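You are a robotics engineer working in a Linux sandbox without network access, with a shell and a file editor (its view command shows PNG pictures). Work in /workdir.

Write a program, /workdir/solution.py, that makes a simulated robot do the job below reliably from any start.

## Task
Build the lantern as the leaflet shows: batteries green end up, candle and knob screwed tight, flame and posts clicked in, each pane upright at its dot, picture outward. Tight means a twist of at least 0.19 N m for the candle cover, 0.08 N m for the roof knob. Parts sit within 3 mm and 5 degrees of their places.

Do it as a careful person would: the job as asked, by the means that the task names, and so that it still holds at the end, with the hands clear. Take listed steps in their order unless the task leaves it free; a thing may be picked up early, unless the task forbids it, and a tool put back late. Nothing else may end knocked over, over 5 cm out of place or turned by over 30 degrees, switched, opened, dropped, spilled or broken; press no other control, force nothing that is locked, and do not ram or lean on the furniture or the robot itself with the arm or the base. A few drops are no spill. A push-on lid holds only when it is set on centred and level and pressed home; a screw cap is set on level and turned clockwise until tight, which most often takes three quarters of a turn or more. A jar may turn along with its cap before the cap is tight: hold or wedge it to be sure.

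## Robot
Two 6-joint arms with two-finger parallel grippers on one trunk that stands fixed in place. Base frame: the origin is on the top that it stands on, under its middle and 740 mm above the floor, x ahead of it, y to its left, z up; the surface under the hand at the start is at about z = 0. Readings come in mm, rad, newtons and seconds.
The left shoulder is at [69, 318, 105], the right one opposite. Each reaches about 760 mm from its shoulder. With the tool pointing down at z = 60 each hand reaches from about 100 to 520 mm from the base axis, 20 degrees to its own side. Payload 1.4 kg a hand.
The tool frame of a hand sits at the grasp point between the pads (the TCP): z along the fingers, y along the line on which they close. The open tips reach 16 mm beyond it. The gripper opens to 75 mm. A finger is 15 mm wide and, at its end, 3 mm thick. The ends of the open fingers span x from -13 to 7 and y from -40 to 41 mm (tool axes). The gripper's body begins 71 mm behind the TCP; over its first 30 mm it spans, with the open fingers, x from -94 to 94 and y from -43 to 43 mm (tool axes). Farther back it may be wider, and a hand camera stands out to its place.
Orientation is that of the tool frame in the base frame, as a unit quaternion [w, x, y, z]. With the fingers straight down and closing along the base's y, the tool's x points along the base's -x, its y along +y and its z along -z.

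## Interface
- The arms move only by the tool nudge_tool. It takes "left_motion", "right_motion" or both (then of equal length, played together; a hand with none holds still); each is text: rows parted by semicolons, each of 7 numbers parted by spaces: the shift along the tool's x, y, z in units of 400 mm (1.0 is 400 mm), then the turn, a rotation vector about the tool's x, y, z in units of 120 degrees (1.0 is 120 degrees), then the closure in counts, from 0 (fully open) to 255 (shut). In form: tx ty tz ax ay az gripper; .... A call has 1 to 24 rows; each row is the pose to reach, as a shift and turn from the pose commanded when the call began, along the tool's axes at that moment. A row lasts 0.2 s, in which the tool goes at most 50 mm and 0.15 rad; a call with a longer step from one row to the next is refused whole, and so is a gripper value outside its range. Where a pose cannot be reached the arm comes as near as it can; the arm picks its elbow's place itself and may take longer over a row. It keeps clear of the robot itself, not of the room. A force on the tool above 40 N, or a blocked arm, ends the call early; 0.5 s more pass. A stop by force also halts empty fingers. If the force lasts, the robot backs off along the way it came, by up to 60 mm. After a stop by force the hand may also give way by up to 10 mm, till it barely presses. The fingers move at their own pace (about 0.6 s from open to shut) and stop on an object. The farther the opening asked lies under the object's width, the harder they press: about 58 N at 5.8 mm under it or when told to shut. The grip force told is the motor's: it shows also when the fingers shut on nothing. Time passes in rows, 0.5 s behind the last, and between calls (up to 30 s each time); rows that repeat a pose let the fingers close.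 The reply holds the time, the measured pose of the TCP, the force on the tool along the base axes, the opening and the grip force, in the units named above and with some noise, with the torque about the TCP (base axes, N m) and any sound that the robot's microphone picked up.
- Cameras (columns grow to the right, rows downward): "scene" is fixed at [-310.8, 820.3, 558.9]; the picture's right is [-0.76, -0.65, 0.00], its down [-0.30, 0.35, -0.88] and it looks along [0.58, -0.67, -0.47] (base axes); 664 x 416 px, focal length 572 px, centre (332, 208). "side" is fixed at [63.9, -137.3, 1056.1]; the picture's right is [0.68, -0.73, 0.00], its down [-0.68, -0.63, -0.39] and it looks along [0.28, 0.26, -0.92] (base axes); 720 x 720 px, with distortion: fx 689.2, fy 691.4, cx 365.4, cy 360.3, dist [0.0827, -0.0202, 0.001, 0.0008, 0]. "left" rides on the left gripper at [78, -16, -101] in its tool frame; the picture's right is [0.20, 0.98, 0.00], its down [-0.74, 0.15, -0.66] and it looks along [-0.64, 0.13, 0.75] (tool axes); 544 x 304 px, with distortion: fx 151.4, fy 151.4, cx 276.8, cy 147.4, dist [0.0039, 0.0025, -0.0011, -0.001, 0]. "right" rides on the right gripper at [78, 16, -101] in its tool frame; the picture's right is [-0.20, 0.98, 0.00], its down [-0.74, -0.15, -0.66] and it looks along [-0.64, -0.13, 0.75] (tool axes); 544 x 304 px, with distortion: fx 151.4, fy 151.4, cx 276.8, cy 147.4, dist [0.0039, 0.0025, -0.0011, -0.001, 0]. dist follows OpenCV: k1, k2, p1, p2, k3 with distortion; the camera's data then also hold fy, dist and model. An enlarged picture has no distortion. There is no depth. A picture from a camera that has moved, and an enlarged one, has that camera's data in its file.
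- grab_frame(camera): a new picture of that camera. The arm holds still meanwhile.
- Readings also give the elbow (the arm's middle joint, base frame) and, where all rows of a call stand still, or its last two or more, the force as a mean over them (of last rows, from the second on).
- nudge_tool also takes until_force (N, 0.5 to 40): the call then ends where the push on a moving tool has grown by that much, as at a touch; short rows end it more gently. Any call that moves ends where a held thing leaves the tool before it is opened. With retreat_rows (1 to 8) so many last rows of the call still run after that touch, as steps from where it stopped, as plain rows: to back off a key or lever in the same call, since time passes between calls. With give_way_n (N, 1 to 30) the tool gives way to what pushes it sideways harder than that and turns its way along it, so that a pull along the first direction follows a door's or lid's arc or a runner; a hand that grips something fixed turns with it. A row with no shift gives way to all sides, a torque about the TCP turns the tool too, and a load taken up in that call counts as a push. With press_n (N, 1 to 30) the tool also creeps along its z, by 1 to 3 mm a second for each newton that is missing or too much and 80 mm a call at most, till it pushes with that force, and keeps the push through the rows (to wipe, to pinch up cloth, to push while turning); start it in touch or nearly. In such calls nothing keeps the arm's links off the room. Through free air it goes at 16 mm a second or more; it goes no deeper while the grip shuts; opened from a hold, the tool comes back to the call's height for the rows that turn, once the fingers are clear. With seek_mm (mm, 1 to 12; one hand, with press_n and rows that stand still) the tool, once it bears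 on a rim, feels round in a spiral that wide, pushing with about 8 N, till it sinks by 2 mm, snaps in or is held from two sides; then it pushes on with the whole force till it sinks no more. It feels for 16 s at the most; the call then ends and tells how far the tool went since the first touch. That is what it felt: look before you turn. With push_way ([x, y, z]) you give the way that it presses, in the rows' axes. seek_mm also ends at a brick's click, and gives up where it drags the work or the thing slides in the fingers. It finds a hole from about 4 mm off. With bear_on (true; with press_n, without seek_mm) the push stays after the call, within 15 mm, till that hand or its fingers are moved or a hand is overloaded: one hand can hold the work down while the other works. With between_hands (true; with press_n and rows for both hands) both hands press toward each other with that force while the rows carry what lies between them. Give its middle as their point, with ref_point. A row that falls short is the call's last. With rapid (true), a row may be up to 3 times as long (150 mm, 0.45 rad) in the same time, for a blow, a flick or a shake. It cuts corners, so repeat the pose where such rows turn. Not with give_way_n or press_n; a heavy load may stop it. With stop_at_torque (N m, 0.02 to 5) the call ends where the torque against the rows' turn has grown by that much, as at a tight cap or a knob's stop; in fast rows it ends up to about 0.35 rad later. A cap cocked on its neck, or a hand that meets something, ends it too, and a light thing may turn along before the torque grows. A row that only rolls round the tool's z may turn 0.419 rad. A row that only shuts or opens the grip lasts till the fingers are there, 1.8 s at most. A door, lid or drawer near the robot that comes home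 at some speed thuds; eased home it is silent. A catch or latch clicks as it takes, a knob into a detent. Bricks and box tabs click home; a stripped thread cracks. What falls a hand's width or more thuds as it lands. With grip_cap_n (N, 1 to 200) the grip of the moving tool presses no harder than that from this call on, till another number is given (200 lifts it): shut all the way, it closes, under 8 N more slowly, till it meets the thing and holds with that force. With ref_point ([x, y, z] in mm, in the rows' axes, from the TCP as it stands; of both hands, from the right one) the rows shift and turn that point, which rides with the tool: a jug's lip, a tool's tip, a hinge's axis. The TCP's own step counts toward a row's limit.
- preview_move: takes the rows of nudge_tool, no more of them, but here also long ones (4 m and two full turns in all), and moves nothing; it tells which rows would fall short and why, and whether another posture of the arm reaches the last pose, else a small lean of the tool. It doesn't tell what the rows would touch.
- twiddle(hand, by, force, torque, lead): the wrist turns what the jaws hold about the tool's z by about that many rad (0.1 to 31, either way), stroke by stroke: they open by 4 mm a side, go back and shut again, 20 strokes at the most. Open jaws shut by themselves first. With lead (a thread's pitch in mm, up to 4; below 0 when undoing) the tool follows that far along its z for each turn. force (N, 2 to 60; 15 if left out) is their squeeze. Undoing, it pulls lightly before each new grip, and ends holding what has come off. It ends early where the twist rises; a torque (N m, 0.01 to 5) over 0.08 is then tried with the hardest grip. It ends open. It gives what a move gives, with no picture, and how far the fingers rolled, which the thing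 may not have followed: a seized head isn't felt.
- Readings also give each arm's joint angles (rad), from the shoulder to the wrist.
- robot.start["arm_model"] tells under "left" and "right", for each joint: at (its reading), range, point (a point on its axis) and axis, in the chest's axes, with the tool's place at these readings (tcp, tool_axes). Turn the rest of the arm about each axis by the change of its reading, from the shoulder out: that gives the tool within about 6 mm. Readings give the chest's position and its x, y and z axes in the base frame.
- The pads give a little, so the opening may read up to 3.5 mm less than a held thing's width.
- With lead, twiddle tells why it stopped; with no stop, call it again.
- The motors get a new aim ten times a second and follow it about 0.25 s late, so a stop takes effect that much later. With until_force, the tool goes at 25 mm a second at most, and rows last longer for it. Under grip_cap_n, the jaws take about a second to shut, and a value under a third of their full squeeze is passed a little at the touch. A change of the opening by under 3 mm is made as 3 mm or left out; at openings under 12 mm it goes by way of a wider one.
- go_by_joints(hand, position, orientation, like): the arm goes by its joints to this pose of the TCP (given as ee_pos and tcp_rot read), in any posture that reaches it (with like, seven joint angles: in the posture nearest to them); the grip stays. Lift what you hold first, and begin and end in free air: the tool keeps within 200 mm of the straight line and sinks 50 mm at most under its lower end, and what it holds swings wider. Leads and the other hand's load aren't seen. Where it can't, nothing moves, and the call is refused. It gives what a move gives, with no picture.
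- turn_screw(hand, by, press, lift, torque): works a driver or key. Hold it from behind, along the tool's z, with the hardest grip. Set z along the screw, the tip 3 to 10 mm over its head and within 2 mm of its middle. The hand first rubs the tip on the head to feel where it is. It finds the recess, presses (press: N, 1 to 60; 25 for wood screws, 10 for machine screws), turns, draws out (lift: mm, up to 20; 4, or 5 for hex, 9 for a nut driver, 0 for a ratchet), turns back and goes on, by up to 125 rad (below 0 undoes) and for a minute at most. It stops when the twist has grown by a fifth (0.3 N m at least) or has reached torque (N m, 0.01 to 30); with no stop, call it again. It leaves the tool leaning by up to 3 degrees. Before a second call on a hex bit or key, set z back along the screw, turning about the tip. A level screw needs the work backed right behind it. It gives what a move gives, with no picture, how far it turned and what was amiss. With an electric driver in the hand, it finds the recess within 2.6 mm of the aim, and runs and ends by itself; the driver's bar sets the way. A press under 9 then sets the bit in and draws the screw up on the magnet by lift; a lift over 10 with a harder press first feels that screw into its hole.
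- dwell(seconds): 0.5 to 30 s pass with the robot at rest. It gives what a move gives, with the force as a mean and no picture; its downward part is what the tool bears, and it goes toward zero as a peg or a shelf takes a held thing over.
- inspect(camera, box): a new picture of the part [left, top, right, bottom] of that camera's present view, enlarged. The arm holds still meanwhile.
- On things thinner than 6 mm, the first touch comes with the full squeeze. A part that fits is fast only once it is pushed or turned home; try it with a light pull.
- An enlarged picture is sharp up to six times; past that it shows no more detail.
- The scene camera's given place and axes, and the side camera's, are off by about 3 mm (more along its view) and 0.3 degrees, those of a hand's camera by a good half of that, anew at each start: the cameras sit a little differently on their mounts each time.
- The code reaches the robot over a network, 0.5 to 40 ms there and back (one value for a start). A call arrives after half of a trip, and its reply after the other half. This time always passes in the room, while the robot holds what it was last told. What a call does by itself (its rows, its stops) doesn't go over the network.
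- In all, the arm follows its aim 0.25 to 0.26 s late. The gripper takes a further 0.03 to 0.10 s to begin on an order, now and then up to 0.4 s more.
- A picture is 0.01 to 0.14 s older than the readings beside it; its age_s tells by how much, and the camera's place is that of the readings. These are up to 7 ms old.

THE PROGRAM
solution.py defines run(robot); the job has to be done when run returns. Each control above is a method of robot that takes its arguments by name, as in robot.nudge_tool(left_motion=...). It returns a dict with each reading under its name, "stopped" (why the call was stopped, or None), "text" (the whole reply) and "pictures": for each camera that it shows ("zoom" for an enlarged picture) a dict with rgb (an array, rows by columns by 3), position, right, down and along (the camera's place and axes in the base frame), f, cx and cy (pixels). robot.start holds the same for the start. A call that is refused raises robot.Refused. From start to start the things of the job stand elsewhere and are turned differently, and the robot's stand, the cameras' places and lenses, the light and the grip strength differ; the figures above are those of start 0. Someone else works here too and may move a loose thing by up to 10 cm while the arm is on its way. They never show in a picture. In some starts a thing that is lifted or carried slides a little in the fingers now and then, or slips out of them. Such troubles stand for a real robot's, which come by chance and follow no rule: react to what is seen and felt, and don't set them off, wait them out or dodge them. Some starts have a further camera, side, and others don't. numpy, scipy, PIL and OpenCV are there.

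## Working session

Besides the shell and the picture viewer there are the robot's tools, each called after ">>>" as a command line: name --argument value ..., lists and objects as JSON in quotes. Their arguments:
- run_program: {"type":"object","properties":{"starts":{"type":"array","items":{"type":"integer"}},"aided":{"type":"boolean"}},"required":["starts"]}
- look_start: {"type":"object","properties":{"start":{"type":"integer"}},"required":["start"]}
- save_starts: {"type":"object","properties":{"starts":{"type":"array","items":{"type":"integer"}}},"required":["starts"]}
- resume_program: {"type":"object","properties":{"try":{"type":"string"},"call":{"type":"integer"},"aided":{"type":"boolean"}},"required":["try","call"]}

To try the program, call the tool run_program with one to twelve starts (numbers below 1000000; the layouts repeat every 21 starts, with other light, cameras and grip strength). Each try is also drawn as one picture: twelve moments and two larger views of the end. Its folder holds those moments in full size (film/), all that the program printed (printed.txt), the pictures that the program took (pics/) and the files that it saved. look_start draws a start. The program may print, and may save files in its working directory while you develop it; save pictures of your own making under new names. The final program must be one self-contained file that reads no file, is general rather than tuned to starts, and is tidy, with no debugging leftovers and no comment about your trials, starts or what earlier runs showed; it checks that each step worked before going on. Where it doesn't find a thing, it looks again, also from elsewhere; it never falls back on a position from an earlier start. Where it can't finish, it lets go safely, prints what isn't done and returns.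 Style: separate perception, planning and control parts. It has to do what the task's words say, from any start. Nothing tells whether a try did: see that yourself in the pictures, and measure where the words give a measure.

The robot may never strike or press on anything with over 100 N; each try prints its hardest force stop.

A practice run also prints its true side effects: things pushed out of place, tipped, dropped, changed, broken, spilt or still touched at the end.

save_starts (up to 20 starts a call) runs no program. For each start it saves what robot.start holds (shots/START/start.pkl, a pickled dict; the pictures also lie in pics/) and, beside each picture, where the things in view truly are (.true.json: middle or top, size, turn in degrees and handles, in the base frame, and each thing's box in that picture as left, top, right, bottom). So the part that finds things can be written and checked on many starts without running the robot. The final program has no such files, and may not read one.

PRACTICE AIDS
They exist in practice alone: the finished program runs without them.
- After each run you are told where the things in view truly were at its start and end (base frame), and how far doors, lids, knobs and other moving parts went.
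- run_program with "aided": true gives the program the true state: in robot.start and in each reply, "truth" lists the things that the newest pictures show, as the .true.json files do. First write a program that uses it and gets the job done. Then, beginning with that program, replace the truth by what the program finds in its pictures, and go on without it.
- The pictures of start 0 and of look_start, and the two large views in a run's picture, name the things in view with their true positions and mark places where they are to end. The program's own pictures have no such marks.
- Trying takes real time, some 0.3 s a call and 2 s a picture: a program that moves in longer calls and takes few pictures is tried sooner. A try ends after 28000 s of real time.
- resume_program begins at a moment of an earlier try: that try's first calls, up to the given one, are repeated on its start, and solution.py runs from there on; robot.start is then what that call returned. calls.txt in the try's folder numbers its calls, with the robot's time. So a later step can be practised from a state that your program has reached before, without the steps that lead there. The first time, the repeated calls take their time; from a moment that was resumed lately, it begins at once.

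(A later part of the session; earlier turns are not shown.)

```bash
cd /workdir && cat src/d_robot.py src/e_fit.py
```

```text
# ============================================================================
# Models: the robot
# ============================================================================

HANDS = ("left", "right")
OTHER = {"left": "right", "right": "left"}
SIDE = {"left": 1, "right": -1}
JOINT_LOW = vec(-2.5, -1.54, 0.035, -1.536, -1.536, -2.059)
JOINT_HIGH = vec(2.5, 2.06, 3.05, 1.536, 1.536, 2.059)
JOINT_STIFFNESS = vec(80, 80, 80, 10, 10, 10)
FULL_OPENING = 75.0
DOWNWARD = pose(np.diag([-1.0, 1.0, -1.0]))
WRIST_TO_TCP = vec(44, 0, 166.3)
# For each joint: the step that leads to it, its axis, its sense and its angle at a reading of zero.
JOINTS = ((shift(), 2, 1, 0), (shift(20, 0, 105), 1, 1, 0), (shift(0, 0, 264), 1, 1, -math.pi / 2),
          (shift(245, 0, 60), 1, 1, -math.pi / 2), (shift(0, 0, -74), 0, -1, 0), (shift(), 2, -1, 0))
FLANGE = DOWNWARD @ shift(*WRIST_TO_TCP)

# The robot's mast and mounting plates, and the wall; and the room that is kept out of until the table has been seen.
FIXTURES = [Solid(np.vstack([ring(56, 0), ring(56, 75)])), Solid(np.vstack([ring(36, 0), ring(36, 900)])),
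            Solid(box_corners((10, 112), (200, 400), (0, 4))), Solid(box_corners((10, 112), (-400, -200), (0, 4))),
            Solid(box_corners((705, 900), (-1200, 1200), (0, 900)))]
UNSEEN = [Solid(box_corners((130, 900), (-1200, 1200), (0, 165))),
          Solid(np.vstack([box_corners((515, 900), (-1200, 1200), (0,)), box_corners((650, 900), (-1200, 1200), (300,))]))]


def arm_foot(hand):
    return shift(60, 300 * SIDE[hand], 0)


def joints_of(hand, reading):
    """The six joint angles of a reading, counted alike for both arms and refined by the finer reading of the pose."""
    j, mirror = reading[hand + "_joint angles"], -SIDE[hand]
    q = vec(mirror * j[0], j[1], j[3], j[4], mirror * (j[5] - math.pi / 2), mirror * j[6])
    T, told = tool_pose(arm_foot(hand), q), Rotation.from_quat(np.roll(reading[hand + "_tcp_rot"], -1)).as_matrix()
    weight = 1 / vec(0.1, 0.1, 0.1, 7e-4, 7e-4, 7e-4)
    J = weight[:, None] * (adjoint(shift(*-T[:3, 3])) @ joint_screws(arm_foot(hand), q)[0])
    miss = weight * np.concatenate([reading[hand + "_ee_pos"] - T[:3, 3], rotvec_of(told @ T[:3, :3].T)])
    return q + np.clip(np.linalg.solve(J.T @ J + np.eye(6) / 6e-4 ** 2, J.T @ miss), -0.002, 0.002)


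def link_frames(foot, Q):
    """For a stack of postures: the frames after each joint, and the tool's."""
    frames, T = [], foot
    for k, (step, axis, sense, zero) in enumerate(JOINTS):
        T = T @ step @ turns(axis, sense * Q[:, k] + zero)
        frames.append(T)
    return frames + [T @ FLANGE]


def tool_pose(foot, q):
    return link_frames(foot, q[None])[-1][0]


def postures(foot, tools):
    """The joint angles for a stack of tool poses; NaN where the arm is too short."""
    tools = inverse(foot) @ np.reshape(tools, (-1, 4, 4))
    R = tools[:, :3, :3]
    wrist = tools[:, :3, 3] - R @ WRIST_TO_TCP
    swing = np.arctan2(wrist[:, 1], wrist[:, 0])
    M = turns(2, -swing)[:, :3, :3] @ R @ DOWNWARD[:3, :3]
    pitch = np.arctan2(M[:, 0, 2], M[:, 2, 2])
    out = np.hypot(wrist[:, 0], wrist[:, 1]) + 74 * np.sin(pitch) - 20
    up = wrist[:, 2] + 74 * np.cos(pitch) - 105
    forearm = math.hypot(245, 60)
    cosine = (out ** 2 + up ** 2 - 264 ** 2 - forearm ** 2) / (2 * 264 * forearm)
    bend = np.arccos(np.where(np.abs(cosine) < 1, cosine, np.nan))
    shoulder = np.arctan2(out, up) - np.arctan2(forearm * np.sin(bend), 264 + forearm * np.cos(bend))
    elbow = bend + math.atan2(60, 245)
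    return np.column_stack([swing, shoulder, elbow, pitch + math.pi - shoulder - elbow,
                            np.arcsin(np.clip(M[:, 1, 2], -1, 1)), -np.arctan2(M[:, 1, 0], M[:, 1, 1])])


def eased_postures(foot, tools, error):
    """As postures; but where the wrist cannot bend far enough or the arm is too short, the fingers lean outward about the TCP."""
    tools = np.reshape(tools, (-1, 4, 4)).copy()
    Q = postures(foot, tools)
    for _ in range(10):
        excess = np.where(Q[:, 2] > 0.44, Q[:, 3] - error[3] - JOINT_HIGH[3] + 0.04, 0.02)
        some = excess > 0.002
        if not some.any():
            break
        plane = (foot @ turns(2, Q[some, 0]))[:, :3, :3]
        tools[some, :3, :3] = plane @ turns(1, -excess[some])[:, :3, :3] @ plane.transpose(0, 2, 1) @ tools[some, :3, :3]
        Q[some] = postures(foot, tools[some])
    return Q


def joint_screws(foot, q):
    """The twist of each joint in the base frame, as columns; and the weight's torque on each, in N m."""
    frames = np.array(link_frames(foot, q[None]))[:, 0]
    axes = np.array([sense * frames[k, :3, axis] for k, (_, axis, sense, _) in enumerate(JOINTS)])
    screws = np.hstack([np.cross(frames[:6, :3, 3], axes), axes])
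    torque = np.zeros(6)
    for last, mass, point in ((2, 1.5, frames[2, :3, 3]), (3, 1.0, frames[3, :3, 3]), (6, 1.0, apply(frames[6], (-40, 0, -100)))):
        torque[:last] += (screws[:last, 2] + np.cross(axes[:last], point)[:, 2]) * mass * 9.81e-3
    return screws.T, torque


def bends(foot, Q, points, newtons):
    """For a stack of postures: how far the command has to lead the soft joints to push down at a point."""
    torques = [sense * (np.cross(points - T[:, :3, 3], -newtons * UP) * T[:, :3, axis]).sum(1)
               for T, (_, axis, sense, _) in zip(link_frames(foot, Q), JOINTS)]
    return np.column_stack(torques) / 1000 / JOINT_STIFFNESS


def finger_back(z):
    return np.interp(z, (-55, -47, -37, 16), (-96, -96, -57, -5))


def finger_thickness(z):
    return np.interp(z, (-45, -14, 16), (22, 7.5, 3))


def finger_shape(side, front=7.0, tip=16.0, t0=2.25, t1=7.3, z1=-13.1, t2=21.0, back=-4.6, back2=-50.3, in0=0.0, in2=1.5):
    """One finger, with its inner face at y = 0."""
    s = Shape()
    for levels in ((16, -14), (-14, -37, -45, -55)):
        s.body([(x, side * y, z) for z in levels for x in (7, finger_back(z)) for y in (0, finger_thickness(z))])
    faces = ("finger", "finger")
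    for (ta, za), (tb, zb) in (((t0, tip - 1), (t1, z1)), ((t1, z1), (t2, -45))):
        s.line(vec(front, side * ta, za), vec(front, side * tb, zb), [(1, 0, 0), (0, side, 0)], faces, 12)
    s.line(vec(back, side * in0, tip), vec(back2, side * in2, -30), [(0, -side, 0), (-1, 0, 1)], faces, 20)
    return s


FINGER_KINDS = {side: Kind("finger", finger_shape(side), skin=1.0) for side in (-1, 1)}
PALM = [Solid(box_corners((-98, 7), (-41, 41), (-83, -55)))]


def pad_point(bite):
    """The point in the tool's frame that lies this far inside both long edges of the fingers."""
    return vec(7 - bite, 0, 28 - 2.414 * bite)


def hand_balls(hand, opening):
    """Balls (x, y, z, radius) in the tool's frame that fill the hand; the fingers' come first."""
    balls = []
    for z in (14.3, 9.5, 4, -2, -9, -17, -27, -38, -47):
        r = finger_thickness(z) / 2 + 0.2
        count = int((7 - finger_back(z)) / max(5.5, 1.7 * r)) + 1
        balls += [(x, side * (opening / 2 + r), z, r) for x in np.linspace(7 - r, finger_back(z) + r, count) for side in (-1, 1)]
    balls += [(x, y, -68, 16) for x in (-84, -59, -33, -7) for y in (-27, 0, 27)]
    balls += [(-84, 0, -94, 17), (87, -18 * SIDE[hand], -111, 20), (55, -12 * SIDE[hand], -116, 14), (20, -6 * SIDE[hand], -120, 14)]
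    balls += [(-44, 0, z, 33) for z in (-105, -138, -170)]
    return np.array(balls)


# Balls that fill the links, by the frame that carries them.
LINK_BALLS = {
    0: np.array([(0, 0, 14, 40), (0, 0, 48, 39), (15, 0, 101, 55)], float),
    1: np.array([(0, 0, 52, 41), (0, 0, 80, 31), (0, 0, 108, 30), (0, 0, 140, 34), (0, 0, 175, 38), (0, 0, 212, 44), (0, 0, 264, 54)], float),
    2: np.array([(-25, 0, 30, 44), (25, 0, 45, 46)] + [(x, 0, 60, 43) for x in (70, 115, 160, 205, 245)], float),
    3: np.array([(35, 0, -28, 38), (45, 0, -74, 38), (75, 0, -74, 38)], float),
}
COARSE_BALLS = 7 + sum(len(balls) for balls in LINK_BALLS.values())


def arm_balls(foot, Q, tool_balls):
    """For a stack of postures: the balls' centres, and their radii. The links' balls come last."""
    frames = link_frames(foot, Q)
    groups = [(frames[6], tool_balls)] + [(frames[k], LINK_BALLS[k]) for k in (3, 2, 1, 0)]
    centres = [balls[:, :3] @ T[:, :3, :3].transpose(0, 2, 1) + T[:, None, :3, 3] for T, balls in groups]
    return np.concatenate(centres, axis=1), np.concatenate([balls[:, 3] for _, balls in groups])

# ============================================================================
# Perception: pictures, and fitting models to their edges
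# ============================================================================

class View:
    """One picture, with its lens and the colour that the table top has in it."""

    def __init__(self, camera, picture, grey=None):
        self.camera = camera
        self.rgb = np.asarray(picture["rgb"]).astype(np.float32)
        self.height, self.width = self.rgb.shape[:2]
        axes = np.column_stack([picture["right"], picture["down"], picture["along"]]).astype(float)
        self.told = pose(Rotation.from_matrix(axes).as_matrix(), picture["position"])
        self.focal = vec(picture["f"], picture.get("fy", picture["f"]))
        self.centre = vec(picture["cx"] - 0.5, picture["cy"] - 0.5)
        self.dist = np.array(picture["dist"], float) if picture.get("dist") is not None else np.zeros(5)
        self.table = np.zeros((0, 3))
        self.grey = np.log(np.median(self.rgb.reshape(-1, 3), axis=0) + 8) if grey is None else grey

    def trimmed(self, share):
        """Cuts this share off each side."""
        x, y = int(share * self.width), int(share * self.height)
        self.rgb, self.centre = np.ascontiguousarray(self.rgb[y:-y, x:-x]), self.centre - (x, y)
        self.height, self.width = self.rgb.shape[:2]
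        return self

    def project(self, points):
        """Pixels of points in the camera's frame; points out of sight land far outside."""
        z = np.maximum(points[..., 2], 1e-6)
        x, y = points[..., 0] / z, points[..., 1] / z
        r2 = np.minimum(x * x + y * y, 6.0)
        k1, k2, p1, p2, k3 = self.dist
        wide = (x * x + y * y > 1.3 * ((self.width / self.focal[0]) ** 2 + (self.height / self.focal[1]) ** 2) / 4)
        gain = 1 + r2 * (k1 + r2 * (k2 + r2 * k3))
        u = np.where(wide, x, x * gain + 2 * p1 * x * y + p2 * (r2 + 2 * x * x))
        v = np.where(wide, y, y * gain + p1 * (r2 + 2 * y * y) + 2 * p2 * x * y)
        pixels = np.stack([u, v], -1) * self.focal + self.centre
        return np.where(points[..., 2:3] > 5, np.clip(pixels, -1e4, 1e4), -1e4)

    def rays(self, pixels):
        """Directions in the camera's frame that belong to pixels."""
        K = np.array([[self.focal[0], 0, self.centre[0]], [0, self.focal[1], self.centre[1]], [0, 0, 1]])
        flat = cv2.undistortPoints(np.array(pixels, float).reshape(-1, 1, 2), K, self.dist).reshape(-1, 2)
        return unit(np.column_stack([flat, np.ones(len(flat))]))

    def inside(self, pixels, margin=1):
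        u, v = pixels[..., 0], pixels[..., 1]
        return (u >= margin) & (v >= margin) & (u <= self.width - 1 - margin) & (v <= self.height - 1 - margin)

    def tones(self, rgb):
        """Brightness and hue against the table top, as the materials are listed."""
        L = np.log(np.maximum(rgb, 0) + 8) - self.grey.astype(np.float32)
        return np.stack([L.mean(-1), L[..., 0] - L[..., 1], L[..., 2] - L[..., 1]], -1)


def likeness(tones, material, strictness=1.0):
    """How well tones suit a material (an index, or an array of them), from 0 to 1."""
    d2 = (((tones - MATERIAL_MEAN[material]) / MATERIAL_SPREAD[material]) ** 2).sum(-1)
    return (1 + d2 * (strictness / 6)) ** -3


def sample(image, pixels):
    """The image's values at an array of pixels."""
    flat = np.asarray(pixels, np.float32).reshape(-1, 2)
    size = len(flat)
    padded = np.zeros((-(-max(size, 1) // 512) * 512, 2), np.float32)
    padded[:size] = flat
    values = cv2.remap(image, padded.reshape(-1, 512, 2), None, cv2.INTER_LINEAR, borderMode=cv2.BORDER_REPLICATE)
    return values.reshape((-1,) + image.shape[2:])[:size].reshape(np.shape(pixels)[:-1] + image.shape[2:])


def hidden(points, bodies, balls=(np.zeros((0, 3)), np.zeros(0))):
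    """Which points, in the camera's frame, lie behind one of the bodies (pose, solids, skin) or balls."""
    rays, (centres, radii) = unit(points), balls
    ahead = rays @ centres.T
    nearest = np.clip(ahead, 0, np.linalg.norm(points, axis=1)[:, None])
    covered = ((centres ** 2).sum(1) - 2 * nearest * ahead + nearest ** 2 < radii ** 2).any(1)
    for T, solids, skin in bodies:
        back = inverse(T)
        for solid in solids:
            centre = T[:3, :3] @ solid.centre + T[:3, 3]
            near = ~covered & (centre @ centre - np.maximum(rays @ centre, 0) ** 2 < (solid.radius + 2 * abs(skin)) ** 2)
            if near.any():
                covered[near] = solid.hides(back[:3, 3], apply(back, points[near]), skin)
    return covered


class Trace:
    """The edges of one shape that one picture should show, and the edges found beside them."""

    CHOICES = 4

    def __init__(self, view, shape, T, bodies, balls):
        self.view, self.T = view, T
        rows = shape.edges(inverse(T)[:3, 3])
        points = apply(T, rows[:, 0:3])
        pixels = view.project(points)
        run = view.project(points + 0.1 * rows[:, 3:6] @ T[:3, :3].T) - pixels
        inward = view.project(points + 0.1 * rows[:, 6:9] @ T[:3, :3].T) - pixels
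        normal = unit(run) @ np.array([[0, 1.0], [-1, 0]])
        normal *= -np.sign((normal * inward).sum(1))[:, None]
        keep = view.inside(pixels, 3) & (np.linalg.norm(run, axis=1) * points[:, 2] > 0.012 * view.focal[0])
        keep[keep] = ~hidden(points[keep], [(T, shape.solids, -0.35)] + bodies, balls)
        self.local, self.pixels, self.normal = rows[keep, 0:3], pixels[keep], normal[keep]
        self.inner, self.outer = rows[keep, 9].astype(int), rows[keep, 10].astype(int)
        self.count = int(keep.sum())
        self.scale = view.focal[0] / np.maximum(points[keep, 2], 1.0)

    def moved(self, T):
        """How far each edge moves across itself, in pixels, if the shape has this pose."""
        return ((self.view.project(apply(T, self.local)) - self.pixels) * self.normal).sum(1)

    def search(self, reach):
        """Finds the likeliest edges within this many pixels across each sample."""
        view = self.view
        step = max(1.0, reach / 28)
        half = int(reach / step) + 4
        offsets = np.arange(-half, half + 1) * step
        line = self.pixels[:, None] + offsets[None, :, None] * self.normal[:, None]
        side = (self.normal @ np.array([[0, 1.0], [-1, 0]]))[:, None] * 1.2 * step
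        image = view.rgb if step < 1.5 else cv2.GaussianBlur(view.rgb, (0, 0), 0.45 * step)
        rgb = (sample(image, line) + sample(image, line + side) + sample(image, line - side)) / 3
        slope = np.linalg.norm(rgb[:, 2:] - rgb[:, :-2], axis=-1)
        before = view.tones((rgb[:, 1:-5] + rgb[:, 0:-6]) / 2)
        after = view.tones((rgb[:, 5:-1] + rgb[:, 6:]) / 2)
        low, mid, high = slope[:, 1:-3], slope[:, 2:-2], slope[:, 3:-1]
        contrast = np.linalg.norm((before - after) * vec(1.0, 1.8, 1.5), axis=-1)
        inner, outer = self.inner[:, None], self.outer[:, None]
        suits = likeness(before, inner) * (0.25 + 0.75 * likeness(after, outer))
        suits *= 1 - 0.6 * likeness(after, inner) / (likeness(after, inner) + likeness(before, inner) + 1e-6)
        merit = (mid >= low) * (mid > high) * suits * contrast ** 2 / (contrast ** 2 + 0.03) * mid / (mid + 6)
        merit *= view.inside(line[:, 3:-3], 1)
        best = np.argsort(-merit, axis=1)[:, :self.CHOICES]
        low, mid, high = (np.take_along_axis(a, best, 1) for a in (low, mid, high))
        fraction = np.clip(0.5 * (low - high) / np.minimum(low - 2 * mid + high, -1e-6), -0.5, 0.5)
        self.found = offsets[3:-3][best] + fraction * step
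        self.merit = np.take_along_axis(merit, best, 1)
        self.step = step


class Fit:
    """Fits standardised unknowns, which start at zero with unit spread, to the edges in pictures.

    places(x) gives, for each sight (view, shape), the shape's pose in the camera's frame;
    screens(x) gives, for each sight, the bodies and the balls that may hide it.
    """

    STRAY = 0.06

    def __init__(self, sights, places, screens, size):
        self.sights, self.places, self.screens = sights, places, screens
        self.x, self.cov = np.zeros(size), np.eye(size)
        rng = np.random.default_rng(1)
        for stage in range(5):
            if not self._trace():
                break
            spread = np.sqrt(((self.J @ self.cov) * self.J).sum(1))
            reach = float(np.clip(2.8 * np.percentile(spread, 85), 5, 110))
            self._search(reach)
            last = reach <= 5
            starts = np.zeros((1, size))
            if not last:
                draws = rng.standard_normal((60 if stage else 160, size)) @ np.linalg.cholesky(self.cov).T
                starts = np.vstack([starts, draws * rng.uniform(0.4, 1.5, (len(draws), 1))])
            self._settle(starts, max(reach / 7, 1.2), max(reach / 30, 0.7), last)
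            if last and stage:
                break
        self._judge()

    def _trace(self):
        places, screens = self.places(self.x), self.screens(self.x)
        self.traces = [Trace(view, shape, T, *hide) for (view, shape), T, hide in zip(self.sights, places, screens)]
        self.live = [k for k, t in enumerate(self.traces) if t.count >= 3]
        if not self.live:
            return False
        columns = []
        for axis in np.eye(len(self.x)):
            moved = self.places(self.x + 1e-3 * axis)
            columns.append(np.concatenate([self.traces[k].moved(moved[k]) for k in self.live]) * 1e3)
        self.J = np.column_stack(columns)
        return True

    def _search(self, reach):
        traces = [self.traces[k] for k in self.live]
        for trace in traces:
            trace.search(reach)
        self.found = np.vstack([t.found for t in traces])
        self.merit = np.vstack([t.merit for t in traces])
        self.noise = np.concatenate([np.hypot(1.2 * t.step, 0.45 * t.scale) for t in traces])

    def _shares(self, moves, width):
        miss = self.found[None] - moves[:, :, None]
        weight = self.merit * np.exp(-0.5 * np.minimum((miss / width) ** 2, 60))
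        total = weight.sum(-1) + self.STRAY
        return weight / total[..., None], total

    def _settle(self, steps, wide, narrow, last):
        J, eye = self.J, np.eye(len(self.x))
        for k, width in enumerate(np.geomspace(wide, narrow, 8)):
            shares, total = self._shares(steps @ J.T, width)
            if k in (2, 5, 7):
                merit = np.log(total).sum(1) * 0.25 - 0.5 * ((steps + self.x) ** 2).sum(1)
                keep = np.argsort(-merit)[:{2: 30, 5: 6, 7: 1}[k]]
                steps, shares = steps[keep], shares[keep]
            trust = 1 / np.maximum(self.noise, 1.5 * width) ** 2
            weights = shares.sum(-1) * trust
            H = (J.T[None] * weights[:, None, :]) @ J + eye
            pull = ((shares * self.found).sum(-1) * trust) @ J - self.x
            steps = np.linalg.solve(H, pull[..., None])[..., 0]
        self.x = self.x + steps[0]
        self.info = H[0]
        self.cov = np.linalg.inv(H[0] if last else (H[0] - eye) / 3 + eye)
        self.moves = J @ steps[0]

    def _judge(self):
        """For each sight: how many samples it has, the share of them that met an edge, and that share by the edges' merit.

        The score counts the samples that met an edge, less something for unlikely unknowns.
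        """
        self.counts = [t.count for t in self.traces]
        self.support, self.quality = [0.0] * len(self.traces), [0.0] * len(self.traces)
        at = 0
        for k in self.live:
            t = self.traces[k]
            miss = np.abs(t.found - self.moves[at:at + t.count, None])
            merit = (t.merit * (miss < np.maximum(1.2, 0.4 * t.scale)[:, None])).max(1)
            t.met = merit > self.STRAY
            self.support[k], self.quality[k] = float(t.met.mean()), float(np.minimum(merit / 0.3, 1).mean())
            at += t.count
        self.score = np.dot(self.support, self.counts) - 0.25 * self.x @ self.x
```

```bash
cd /workdir && cat src/f_belief.py src/g_eyes.py
```

```text
# ============================================================================
# Perception: the belief about arms, cameras and things
# ============================================================================

class Thing:
    """Something with an uncertain pose on its parent: a hand, another thing, or the table (None)."""

    def __init__(self, kind, local, parent=None):
        self.kind, self.local, self.parent = kind, local, parent
        self.slot, self.sightings, self.votes = None, [], np.zeros(4)
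        self.lost, self.fixed, self.tried, self.home = False, False, [], None


def root_of(thing):
    return thing if thing is None or thing.parent is None or thing.parent in HANDS else root_of(thing.parent)


def spreads(sideways=0.0, upward=0.0, tilt=0.0, yaw=0.0):
    return vec(sideways, sideways, upward, tilt, tilt, yaw)


class Belief:
    """One Kalman filter over the poses of all things and cameras, and the errors of the joints.

    A joint's error is the sum of: an offset, a bend under weight, play taken up by weight, play
    taken up by the last motion, and two leftovers that fade as the joint moves far or a little.
    """

    JOINT_SPREADS = np.array([[0.045] * 6, [0, 0.002, 0.002, 0.01, 0.01, 0], [0, 0.004, 0.004, 0.004, 0.003, 0.002],
                              [0.001] + [0.0007] * 5, [0.0035] * 6, [0.0013] + [0.0008] * 5])
    PLAY = vec(0.0023, 0.0005, 0.0005, 0.0005, 0.0006, 0.0005)
    FADES = {4: 0.4, 5: 0.005}

    def __init__(self, start):
        self.x, self.P = np.zeros(0), np.zeros((0, 0))
        self.things, self.cameras, self.feet, self.fingers, self.joint_slots = [], {}, {}, {}, {}
        self.q, self.opening, self.lash, self.features, self.spare = {}, {}, {}, {}, []
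        self.fixtures, self.wariness = FIXTURES + UNSEEN, 0.0
        for hand in HANDS:
            self.feet[hand] = self._enter(Thing(None, arm_foot(hand)), vec(7, 7, 5, 0.015, 0.015, 0.002))
            self.joint_slots[hand] = self._grow(self.JOINT_SPREADS.ravel())
            self.x[self.joint_slots[hand]][18:24] = -self.PLAY
            self.fingers[hand] = {side: self._enter(Thing(FINGER_KINDS[side], shift(), hand), spreads(0.15, 0.15, 0.002, 0.002))
                                  for side in (-1, 1)}
            self.q[hand], self.lash[hand] = joints_of(hand, start), np.zeros(6)
        self.read(start)
        for name, picture in start["pictures"].items():
            told = View(name, picture).told
            if name in HANDS:
                camera = Thing(None, inverse(tool_pose(arm_foot(name), self.q[name])) @ told, name)
                self.cameras[name] = self._enter(camera, vec(2, 2, 2.5, 0.005, 0.005, 0.005))
            else:
                self.cameras[name] = self._enter(Thing(None, told), vec(3, 3, 5, 0.005, 0.005, 0.005))

    def _grow(self, spread):
        slot = slice(len(self.x), len(self.x) + len(spread))
        self.x = np.concatenate([self.x, np.zeros(len(spread))])
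        self.P = np.pad(self.P, (0, len(spread)))
        self.P[slot, slot] = np.diag(np.square(spread))
        return slot

    def _enter(self, thing, spread):
        thing.slot = self._grow(spread)
        return thing

    def add(self, kind, T, spread, parent=None, axes=None):
        thing = Thing(kind, T)
        thing.slot = self.spare.pop() if self.spare else self._grow(np.zeros(6))
        self.things.append(thing)
        self.put(thing, T, spread, parent, axes)
        return thing

    def family(self, thing):
        """A thing, and all that rides on it."""
        return [thing] + [member for t in self.things if t.parent is thing for member in self.family(t)]

    def drop(self, thing):
        for member in self.family(thing):
            self.things.remove(member)
            self.spare.append(member.slot)

    def snapshot(self):
        return self.x.copy(), self.P.copy(), [(t, t.parent, t.local) for t in self.things]

    def restore(self, snapshot):
        self.x, self.P, things = snapshot
        for thing, parent, local in things:
            thing.parent, thing.local = parent, local

    def read(self, reading, approach=None):
        """Takes in the arms' readings; approach holds, by hand, the posture that the arm last came from."""
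        for hand in HANDS:
            for q in ([approach[hand]] if approach and hand in approach else []) + [joints_of(hand, reading)]:
                self._turn_joints(hand, q)
            self.features[hand] = self._features(hand, self.q[hand])
            self.opening[hand] = float(reading[hand + "_width"])
            for side, finger in self.fingers[hand].items():
                finger.local = shift(0, side * self.opening[hand] / 2, 0)

    def _turn_joints(self, hand, q):
        travel = q - self.q[hand]
        self.q[hand], self.lash[hand] = q, self._lash(hand, q)
        for row, fade in self.FADES.items():
            at = self.joint_slots[hand].start + 6 * row + np.arange(6)
            kept = np.exp(-(np.abs(travel) + min(np.abs(travel).max(), 0.004)) / fade)
            self.x[at] *= kept
            self.P[at] *= kept[:, None]
            self.P[:, at] *= kept
            self.P[at, at] += (1 - kept ** 2) * self.JOINT_SPREADS[row] ** 2

    def _lash(self, hand, q):
        """To which side each joint's play is taken up after a move to this read posture, from -1 to 1."""
        play = np.maximum(-self.x[self.joint_slots[hand]][18:24], 0.001)
        return np.clip(self.lash[hand] + (q - self.q[hand]) / play, -1, 1)

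    def _features(self, hand, q, kept=(1.0, 1.0)):
        torque = joint_screws(arm_foot(hand), q)[1]
        terms = np.ones(6), torque, np.tanh(torque / 0.05), self._lash(hand, q), np.ones(6) * kept[0], np.ones(6) * kept[1]
        return np.hstack([np.diag(term) for term in terms])

    def joint_error(self, hand, q=None):
        """True less read angles: now, or as expected in another read posture."""
        features = self.features[hand]
        if q is not None:
            features = self._features(hand, q, [np.exp(-np.abs(q - self.q[hand]) / fade) for fade in self.FADES.values()])
        return features @ self.x[self.joint_slots[hand]]

    def posture(self, hand):
        return self.q[hand] + self.joint_error(hand)

    def reading_for(self, hand, posture):
        """The reading at which the arm will truly have this posture."""
        q = posture - self.joint_error(hand)
        for _ in range(4):
            q = posture - self.joint_error(hand, q)
        return q

    def frame(self, node, x=None):
        """The pose of a thing or of a hand's tool in the base frame, for this state."""
        x = self.x if x is None else x
        if node is None:
            return np.eye(4)
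        if node in HANDS:
            return tool_pose(self.frame(self.feet[node], x), self.q[node] + self.features[node] @ x[self.joint_slots[node]])
        return self.frame(node.parent, x) @ node.local @ nudge_of(x[node.slot])

    def foot(self, hand):
        return self.frame(self.feet[hand])

    def held(self, hand):
        return next((thing for thing in self.things if thing.parent == hand), None)

    def _slope(self, node):
        """How the node's frame moves with the state, as twists in the base frame."""
        if node is None:
            return np.zeros((6, len(self.x)))
        if node in HANDS:
            J = self._slope(self.feet[node])
            J[:, self.joint_slots[node]] = joint_screws(self.foot(node), self.posture(node))[0] @ self.features[node]
        else:
            J = self._slope(node.parent)
            J[:, node.slot] = adjoint(self.frame(node))
        return J

    def slope(self, node, other, at):
        """How the node moves against the other with the state, as twists in the frame at."""
        return adjoint(inverse(at)) @ (self._slope(node) - self._slope(other))

    def doubt(self, node, other, point):
        """The spread of a point of the node against the other, along the base axes and about them."""
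        G = self.slope(node, other, shift(*point))
        return np.sqrt(np.maximum(np.diag(G @ self.P @ G.T), 0))

    def put(self, thing, T, spread, parent=None, axes=None):
        """Forgets where a thing was; it is now at T, with this spread along the given axes."""
        thing.parent, thing.local = parent, inverse(self.frame(parent)) @ T
        self.x[thing.slot], self.P[thing.slot], self.P[:, thing.slot] = 0, 0, 0
        self.loosen(thing, spread, axes)

    def loosen(self, thing, spread, axes=None):
        """Allows for a thing having moved by this much, along the base axes or along and about given ones."""
        T = self.frame(thing)
        A = adjoint(inverse(T) @ (pose(None, T[:3, 3]) if axes is None else axes)) * spread
        self.P[thing.slot, thing.slot] += A @ A.T

    def jolt(self, thing, much=1.0):
        """Allows for a thing having slid in the fingers, or with all that it is part of over the table."""
        root = root_of(thing)
        if root.parent in HANDS:
            self.loosen(root, much * vec(4, 0.5, 4, 0.04, 0.16, 0.03), self.frame(root.parent) @ shift(0, 0, 6))
        else:
            self.loosen(root, much * spreads(6, 0, 0, 0.1))

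    def unsettle(self, thing):
        """Allows for a thing leaning in its seat."""
        self.loosen(thing, spreads(0.8, 2, 0.09, 0.05))

    def shake(self, hand):
        """Allows for an arm being off by more than usual in this posture."""
        at = self.joint_slots[hand].start + 24 + np.arange(6)
        self.P[at, at] += 0.012 ** 2

    def turn(self, thing, angle):
        """Counts a thing's own axes as turned about its z."""
        A = adjoint(turn_z(-angle))
        thing.local = thing.local @ turn_z(angle)
        self.P[thing.slot] = A @ self.P[thing.slot]
        self.P[:, thing.slot] = self.P[:, thing.slot] @ A.T

    def pin(self, thing, other, axes, spread):
        """Takes in that a thing's pose against the other is right within this spread (infinite where unknown)."""
        known = np.isfinite(spread)
        G = self.slope(thing, other, axes)[known]
        K = np.linalg.solve(G @ self.P @ G.T + np.diag(spread[known] ** 2), G @ self.P).T
        self.correct(0, K @ G @ self.P)

    def correct(self, change, gain):
        self.x = self.x + change
        self.P = self.P - (gain + gain.T) / 2
        for thing in self.things:
            thing.local, self.x[thing.slot] = thing.local @ nudge_of(self.x[thing.slot]), 0

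    def balls(self, hand):
        """The balls that fill an arm as it stands."""
        centres, radii = arm_balls(self.foot(hand), self.posture(hand)[None], hand_balls(hand, self.opening[hand]))
        return centres[0], radii


# ============================================================================
# Perception: looking at things
# ============================================================================

class Eyes:
    """Takes pictures and corrects the belief by them."""

    ENOUGH, GOOD = 0.42, 0.7
    BLUR = vec(0.08, 0.08, 0.08, 0.0015, 0.0015, 0.0015)

    def __init__(self, robot, belief):
        self.robot, self.belief = robot, belief
        self.lenses = {name: View(name, picture) for name, picture in robot.start["pictures"].items()}

    def eye(self, camera):
        return self.belief.frame(self.belief.cameras[camera])

    def part(self, camera, box):
        reply = self.robot.inspect(camera=camera, box=[int(round(v)) for v in box])
        return View(camera, reply["pictures"]["zoom"], self.lenses[camera].grey)

    def panorama(self, camera):
        """All that a camera sees, pieced together from enlarged pictures."""
        lens, count = self.lenses[camera], 3 if camera in HANDS else 2
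        size = vec(lens.width, lens.height)
        span = size / (count - 0.1)
        corners = itertools.product(*np.linspace(0, size - span, count).T)
        tiles = [self.robot.inspect(camera=camera, box=[int(v) for v in (*low, *(low + span))])["pictures"]["zoom"] for low in corners]
        focal = tiles[0]["f"]
        gain = focal / lens.focal[0]
        centre, canvas = (lens.centre + 0.5) * gain, np.zeros((*(size[::-1] * gain).astype(int), 3), np.uint8)
        for tile in tiles:
            k = focal / tile["f"]
            warp = np.column_stack([k * np.eye(2), centre - 0.5 - k * vec(tile["cx"] - 0.5, tile["cy"] - 0.5)])
            cv2.warpAffine(np.asarray(tile["rgb"], np.uint8), warp, canvas.shape[1::-1], canvas, borderMode=cv2.BORDER_TRANSPARENT)
        return View(camera, dict(tiles[0], rgb=canvas, f=focal, fy=focal, cx=centre[0], cy=centre[1]), lens.grey).trimmed(0.022)

    def close_up(self, camera, points, margin):
        """An enlarged picture of these points and so many mm around them; None if they are out of view."""
        lens, local = self.lenses[camera], apply(inverse(self.eye(camera)), points)
        pixels = lens.project(local)
        seen = lens.inside(pixels, 4)
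        if not seen.any():
            return None
        size = vec(lens.width, lens.height)
        border = margin * lens.focal[0] / local[seen, 2].min()
        low, high = pixels[seen].min(0) - border, pixels[seen].max(0) + border
        half = size / 2 * np.clip(((high - low) / size).max(), 1 / 6, 1)
        middle = np.clip((low + high) / 2, half, size - half)
        return self.part(camera, np.concatenate([middle - half, middle + half]))

    def screens(self, camera, x=None):
        """What may hide something from a camera: bodies in its frame, and the arms' balls."""
        belief = self.belief
        back = inverse(belief.frame(belief.cameras[camera], x))
        things = belief.things + [finger for hand in HANDS for finger in belief.fingers[hand].values()]
        bodies = {thing: (back @ belief.frame(thing, x), thing.kind.shape.solids, thing.kind.skin) for thing in things}
        bodies.update({hand: (back @ belief.frame(hand, x), PALM, 2.0) for hand in HANDS})
        centres, radii = (np.concatenate(a) for a in zip(*([b[-COARSE_BALLS:] for b in belief.balls(hand)] for hand in HANDS)))
        centres = apply(back, centres)
        outside = np.linalg.norm(centres, axis=1) > radii + 3
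        return bodies, (centres[outside], radii[outside])

    def sees(self, camera, points, but=()):
        """Which of these points a camera has in view."""
        local = apply(inverse(self.eye(camera)), points)
        bodies, balls = self.screens(camera)
        covered = hidden(local, [body for thing, body in bodies.items() if thing not in but], balls)
        return self.lenses[camera].inside(self.lenses[camera].project(local), 4) & ~covered

    def study(self, view, things, jolts=True):
        """Corrects the belief by a picture. Tells for each thing in view the share of its edges that were found."""
        shares, things, tried = {}, list(things), set()
        if view is None:
            return shares
        fit, K = self.fit(view, things)
        while True:
            seen = {t: share for t, share, count in zip(things, fit.support, fit.counts) if count >= 8}
            shares.update(seen)
            if not seen:
                return shares
            worst = min(seen, key=seen.get)
            if jolts and seen[worst] < self.GOOD and root_of(worst) not in tried:
                tried.add(root_of(worst))
                fit, K = self.second_opinion(view, things, worst, fit, K)
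            elif seen[worst] >= self.ENOUGH:
                self.accept(fit, K)
                return shares
            elif len(seen) > 1:
                things = [t for t in seen if t is not worst]
                fit, K = self.fit(view, things)
            else:
                return shares

    def accept(self, fit, K, only=None):
        """Takes a fit into the belief; or only what it tells of some things."""
        change, gain = K @ fit.x, K @ (np.eye(len(fit.x)) - fit.cov) @ K.T
        if only:
            others = np.ones(len(change), bool)
            for thing in only:
                others[thing.slot] = False
            change[others], gain[np.ix_(others, others)] = 0, 0
        self.belief.correct(change, gain)

    def second_opinion(self, view, things, suspect, fit, K):
        """Fits again under each guess at what has shifted, and keeps the one that explains much more."""
        belief, k, guesses = self.belief, things.index(suspect), []
        if view.camera in HANDS and len({root_of(t) for t, count in zip(things, fit.counts) if count >= 8}) > 1:
            guesses.append((belief.shake, view.camera))
        guesses.append((belief.jolt, suspect))
        if root_of(suspect) is not suspect and not suspect.fixed:
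            guesses.append((belief.unsettle, suspect))
        before, least = belief.P, max(fit.support[k] + 0.14, 0.58)
        best = fit.score + 7, before, fit, K
        for allow, subject in guesses:
            belief.P = before.copy()
            allow(subject)
            other, other_K = self.fit(view, things)
            if other.support[k] > least and other.score > best[0]:
                trace("jolted", allow.__name__, suspect.kind.name, fit.support[k], other.support[k], fit.score, other.score)
                best = other.score + 3, belief.P, other, other_K
        belief.P = best[1]
        return best[2:]

    def fit(self, view, things):
        """Fits things to a picture. Gives the fit, and how the state follows from its unknowns."""
        belief, camera = self.belief, self.belief.cameras[view.camera]
        middles = [shift(*t.kind.middle) for t in things]
        weight = np.tile(vec(1, 1, 1, 50, 50, 50), len(things))
        G = np.vstack([belief.slope(t, camera, belief.frame(t) @ M) for t, M in zip(things, middles)]) * weight[:, None]
        blur = (np.tile(self.BLUR, len(things)) * weight) ** 2
        values, vectors = np.linalg.eigh(G @ belief.P @ G.T + np.diag(blur))
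        standard = vectors / np.sqrt(values)
        K, B = belief.P @ G.T @ standard, (blur / weight)[:, None] * standard

        def places(u):
            x = belief.x + K @ u
            back = inverse(belief.frame(camera, x))
            return [back @ belief.frame(t, x) @ M @ nudge_of(b) @ inverse(M) for t, M, b in zip(things, middles, (B @ u).reshape(-1, 6))]

        def screens(u):
            bodies, balls = self.screens(view.camera, x=belief.x + K @ u)
            return [([body for other, body in bodies.items() if other is not t], balls) for t in things]

        return Fit([(view, t.kind.shape) for t in things], places, screens, len(values)), K

    def look(self, cameras, things, points, margin=14):
        """Studies a close-up of these points from each camera that has them in view; tells the best shares."""
        best = {}
        for camera in cameras:
            if camera in self.lenses and self.sees(camera, points, but=things).any():
                for thing, share in self.study(self.close_up(camera, points, margin), things).items():
                    best[thing] = max(best.get(thing, 0), share)
        return best
```

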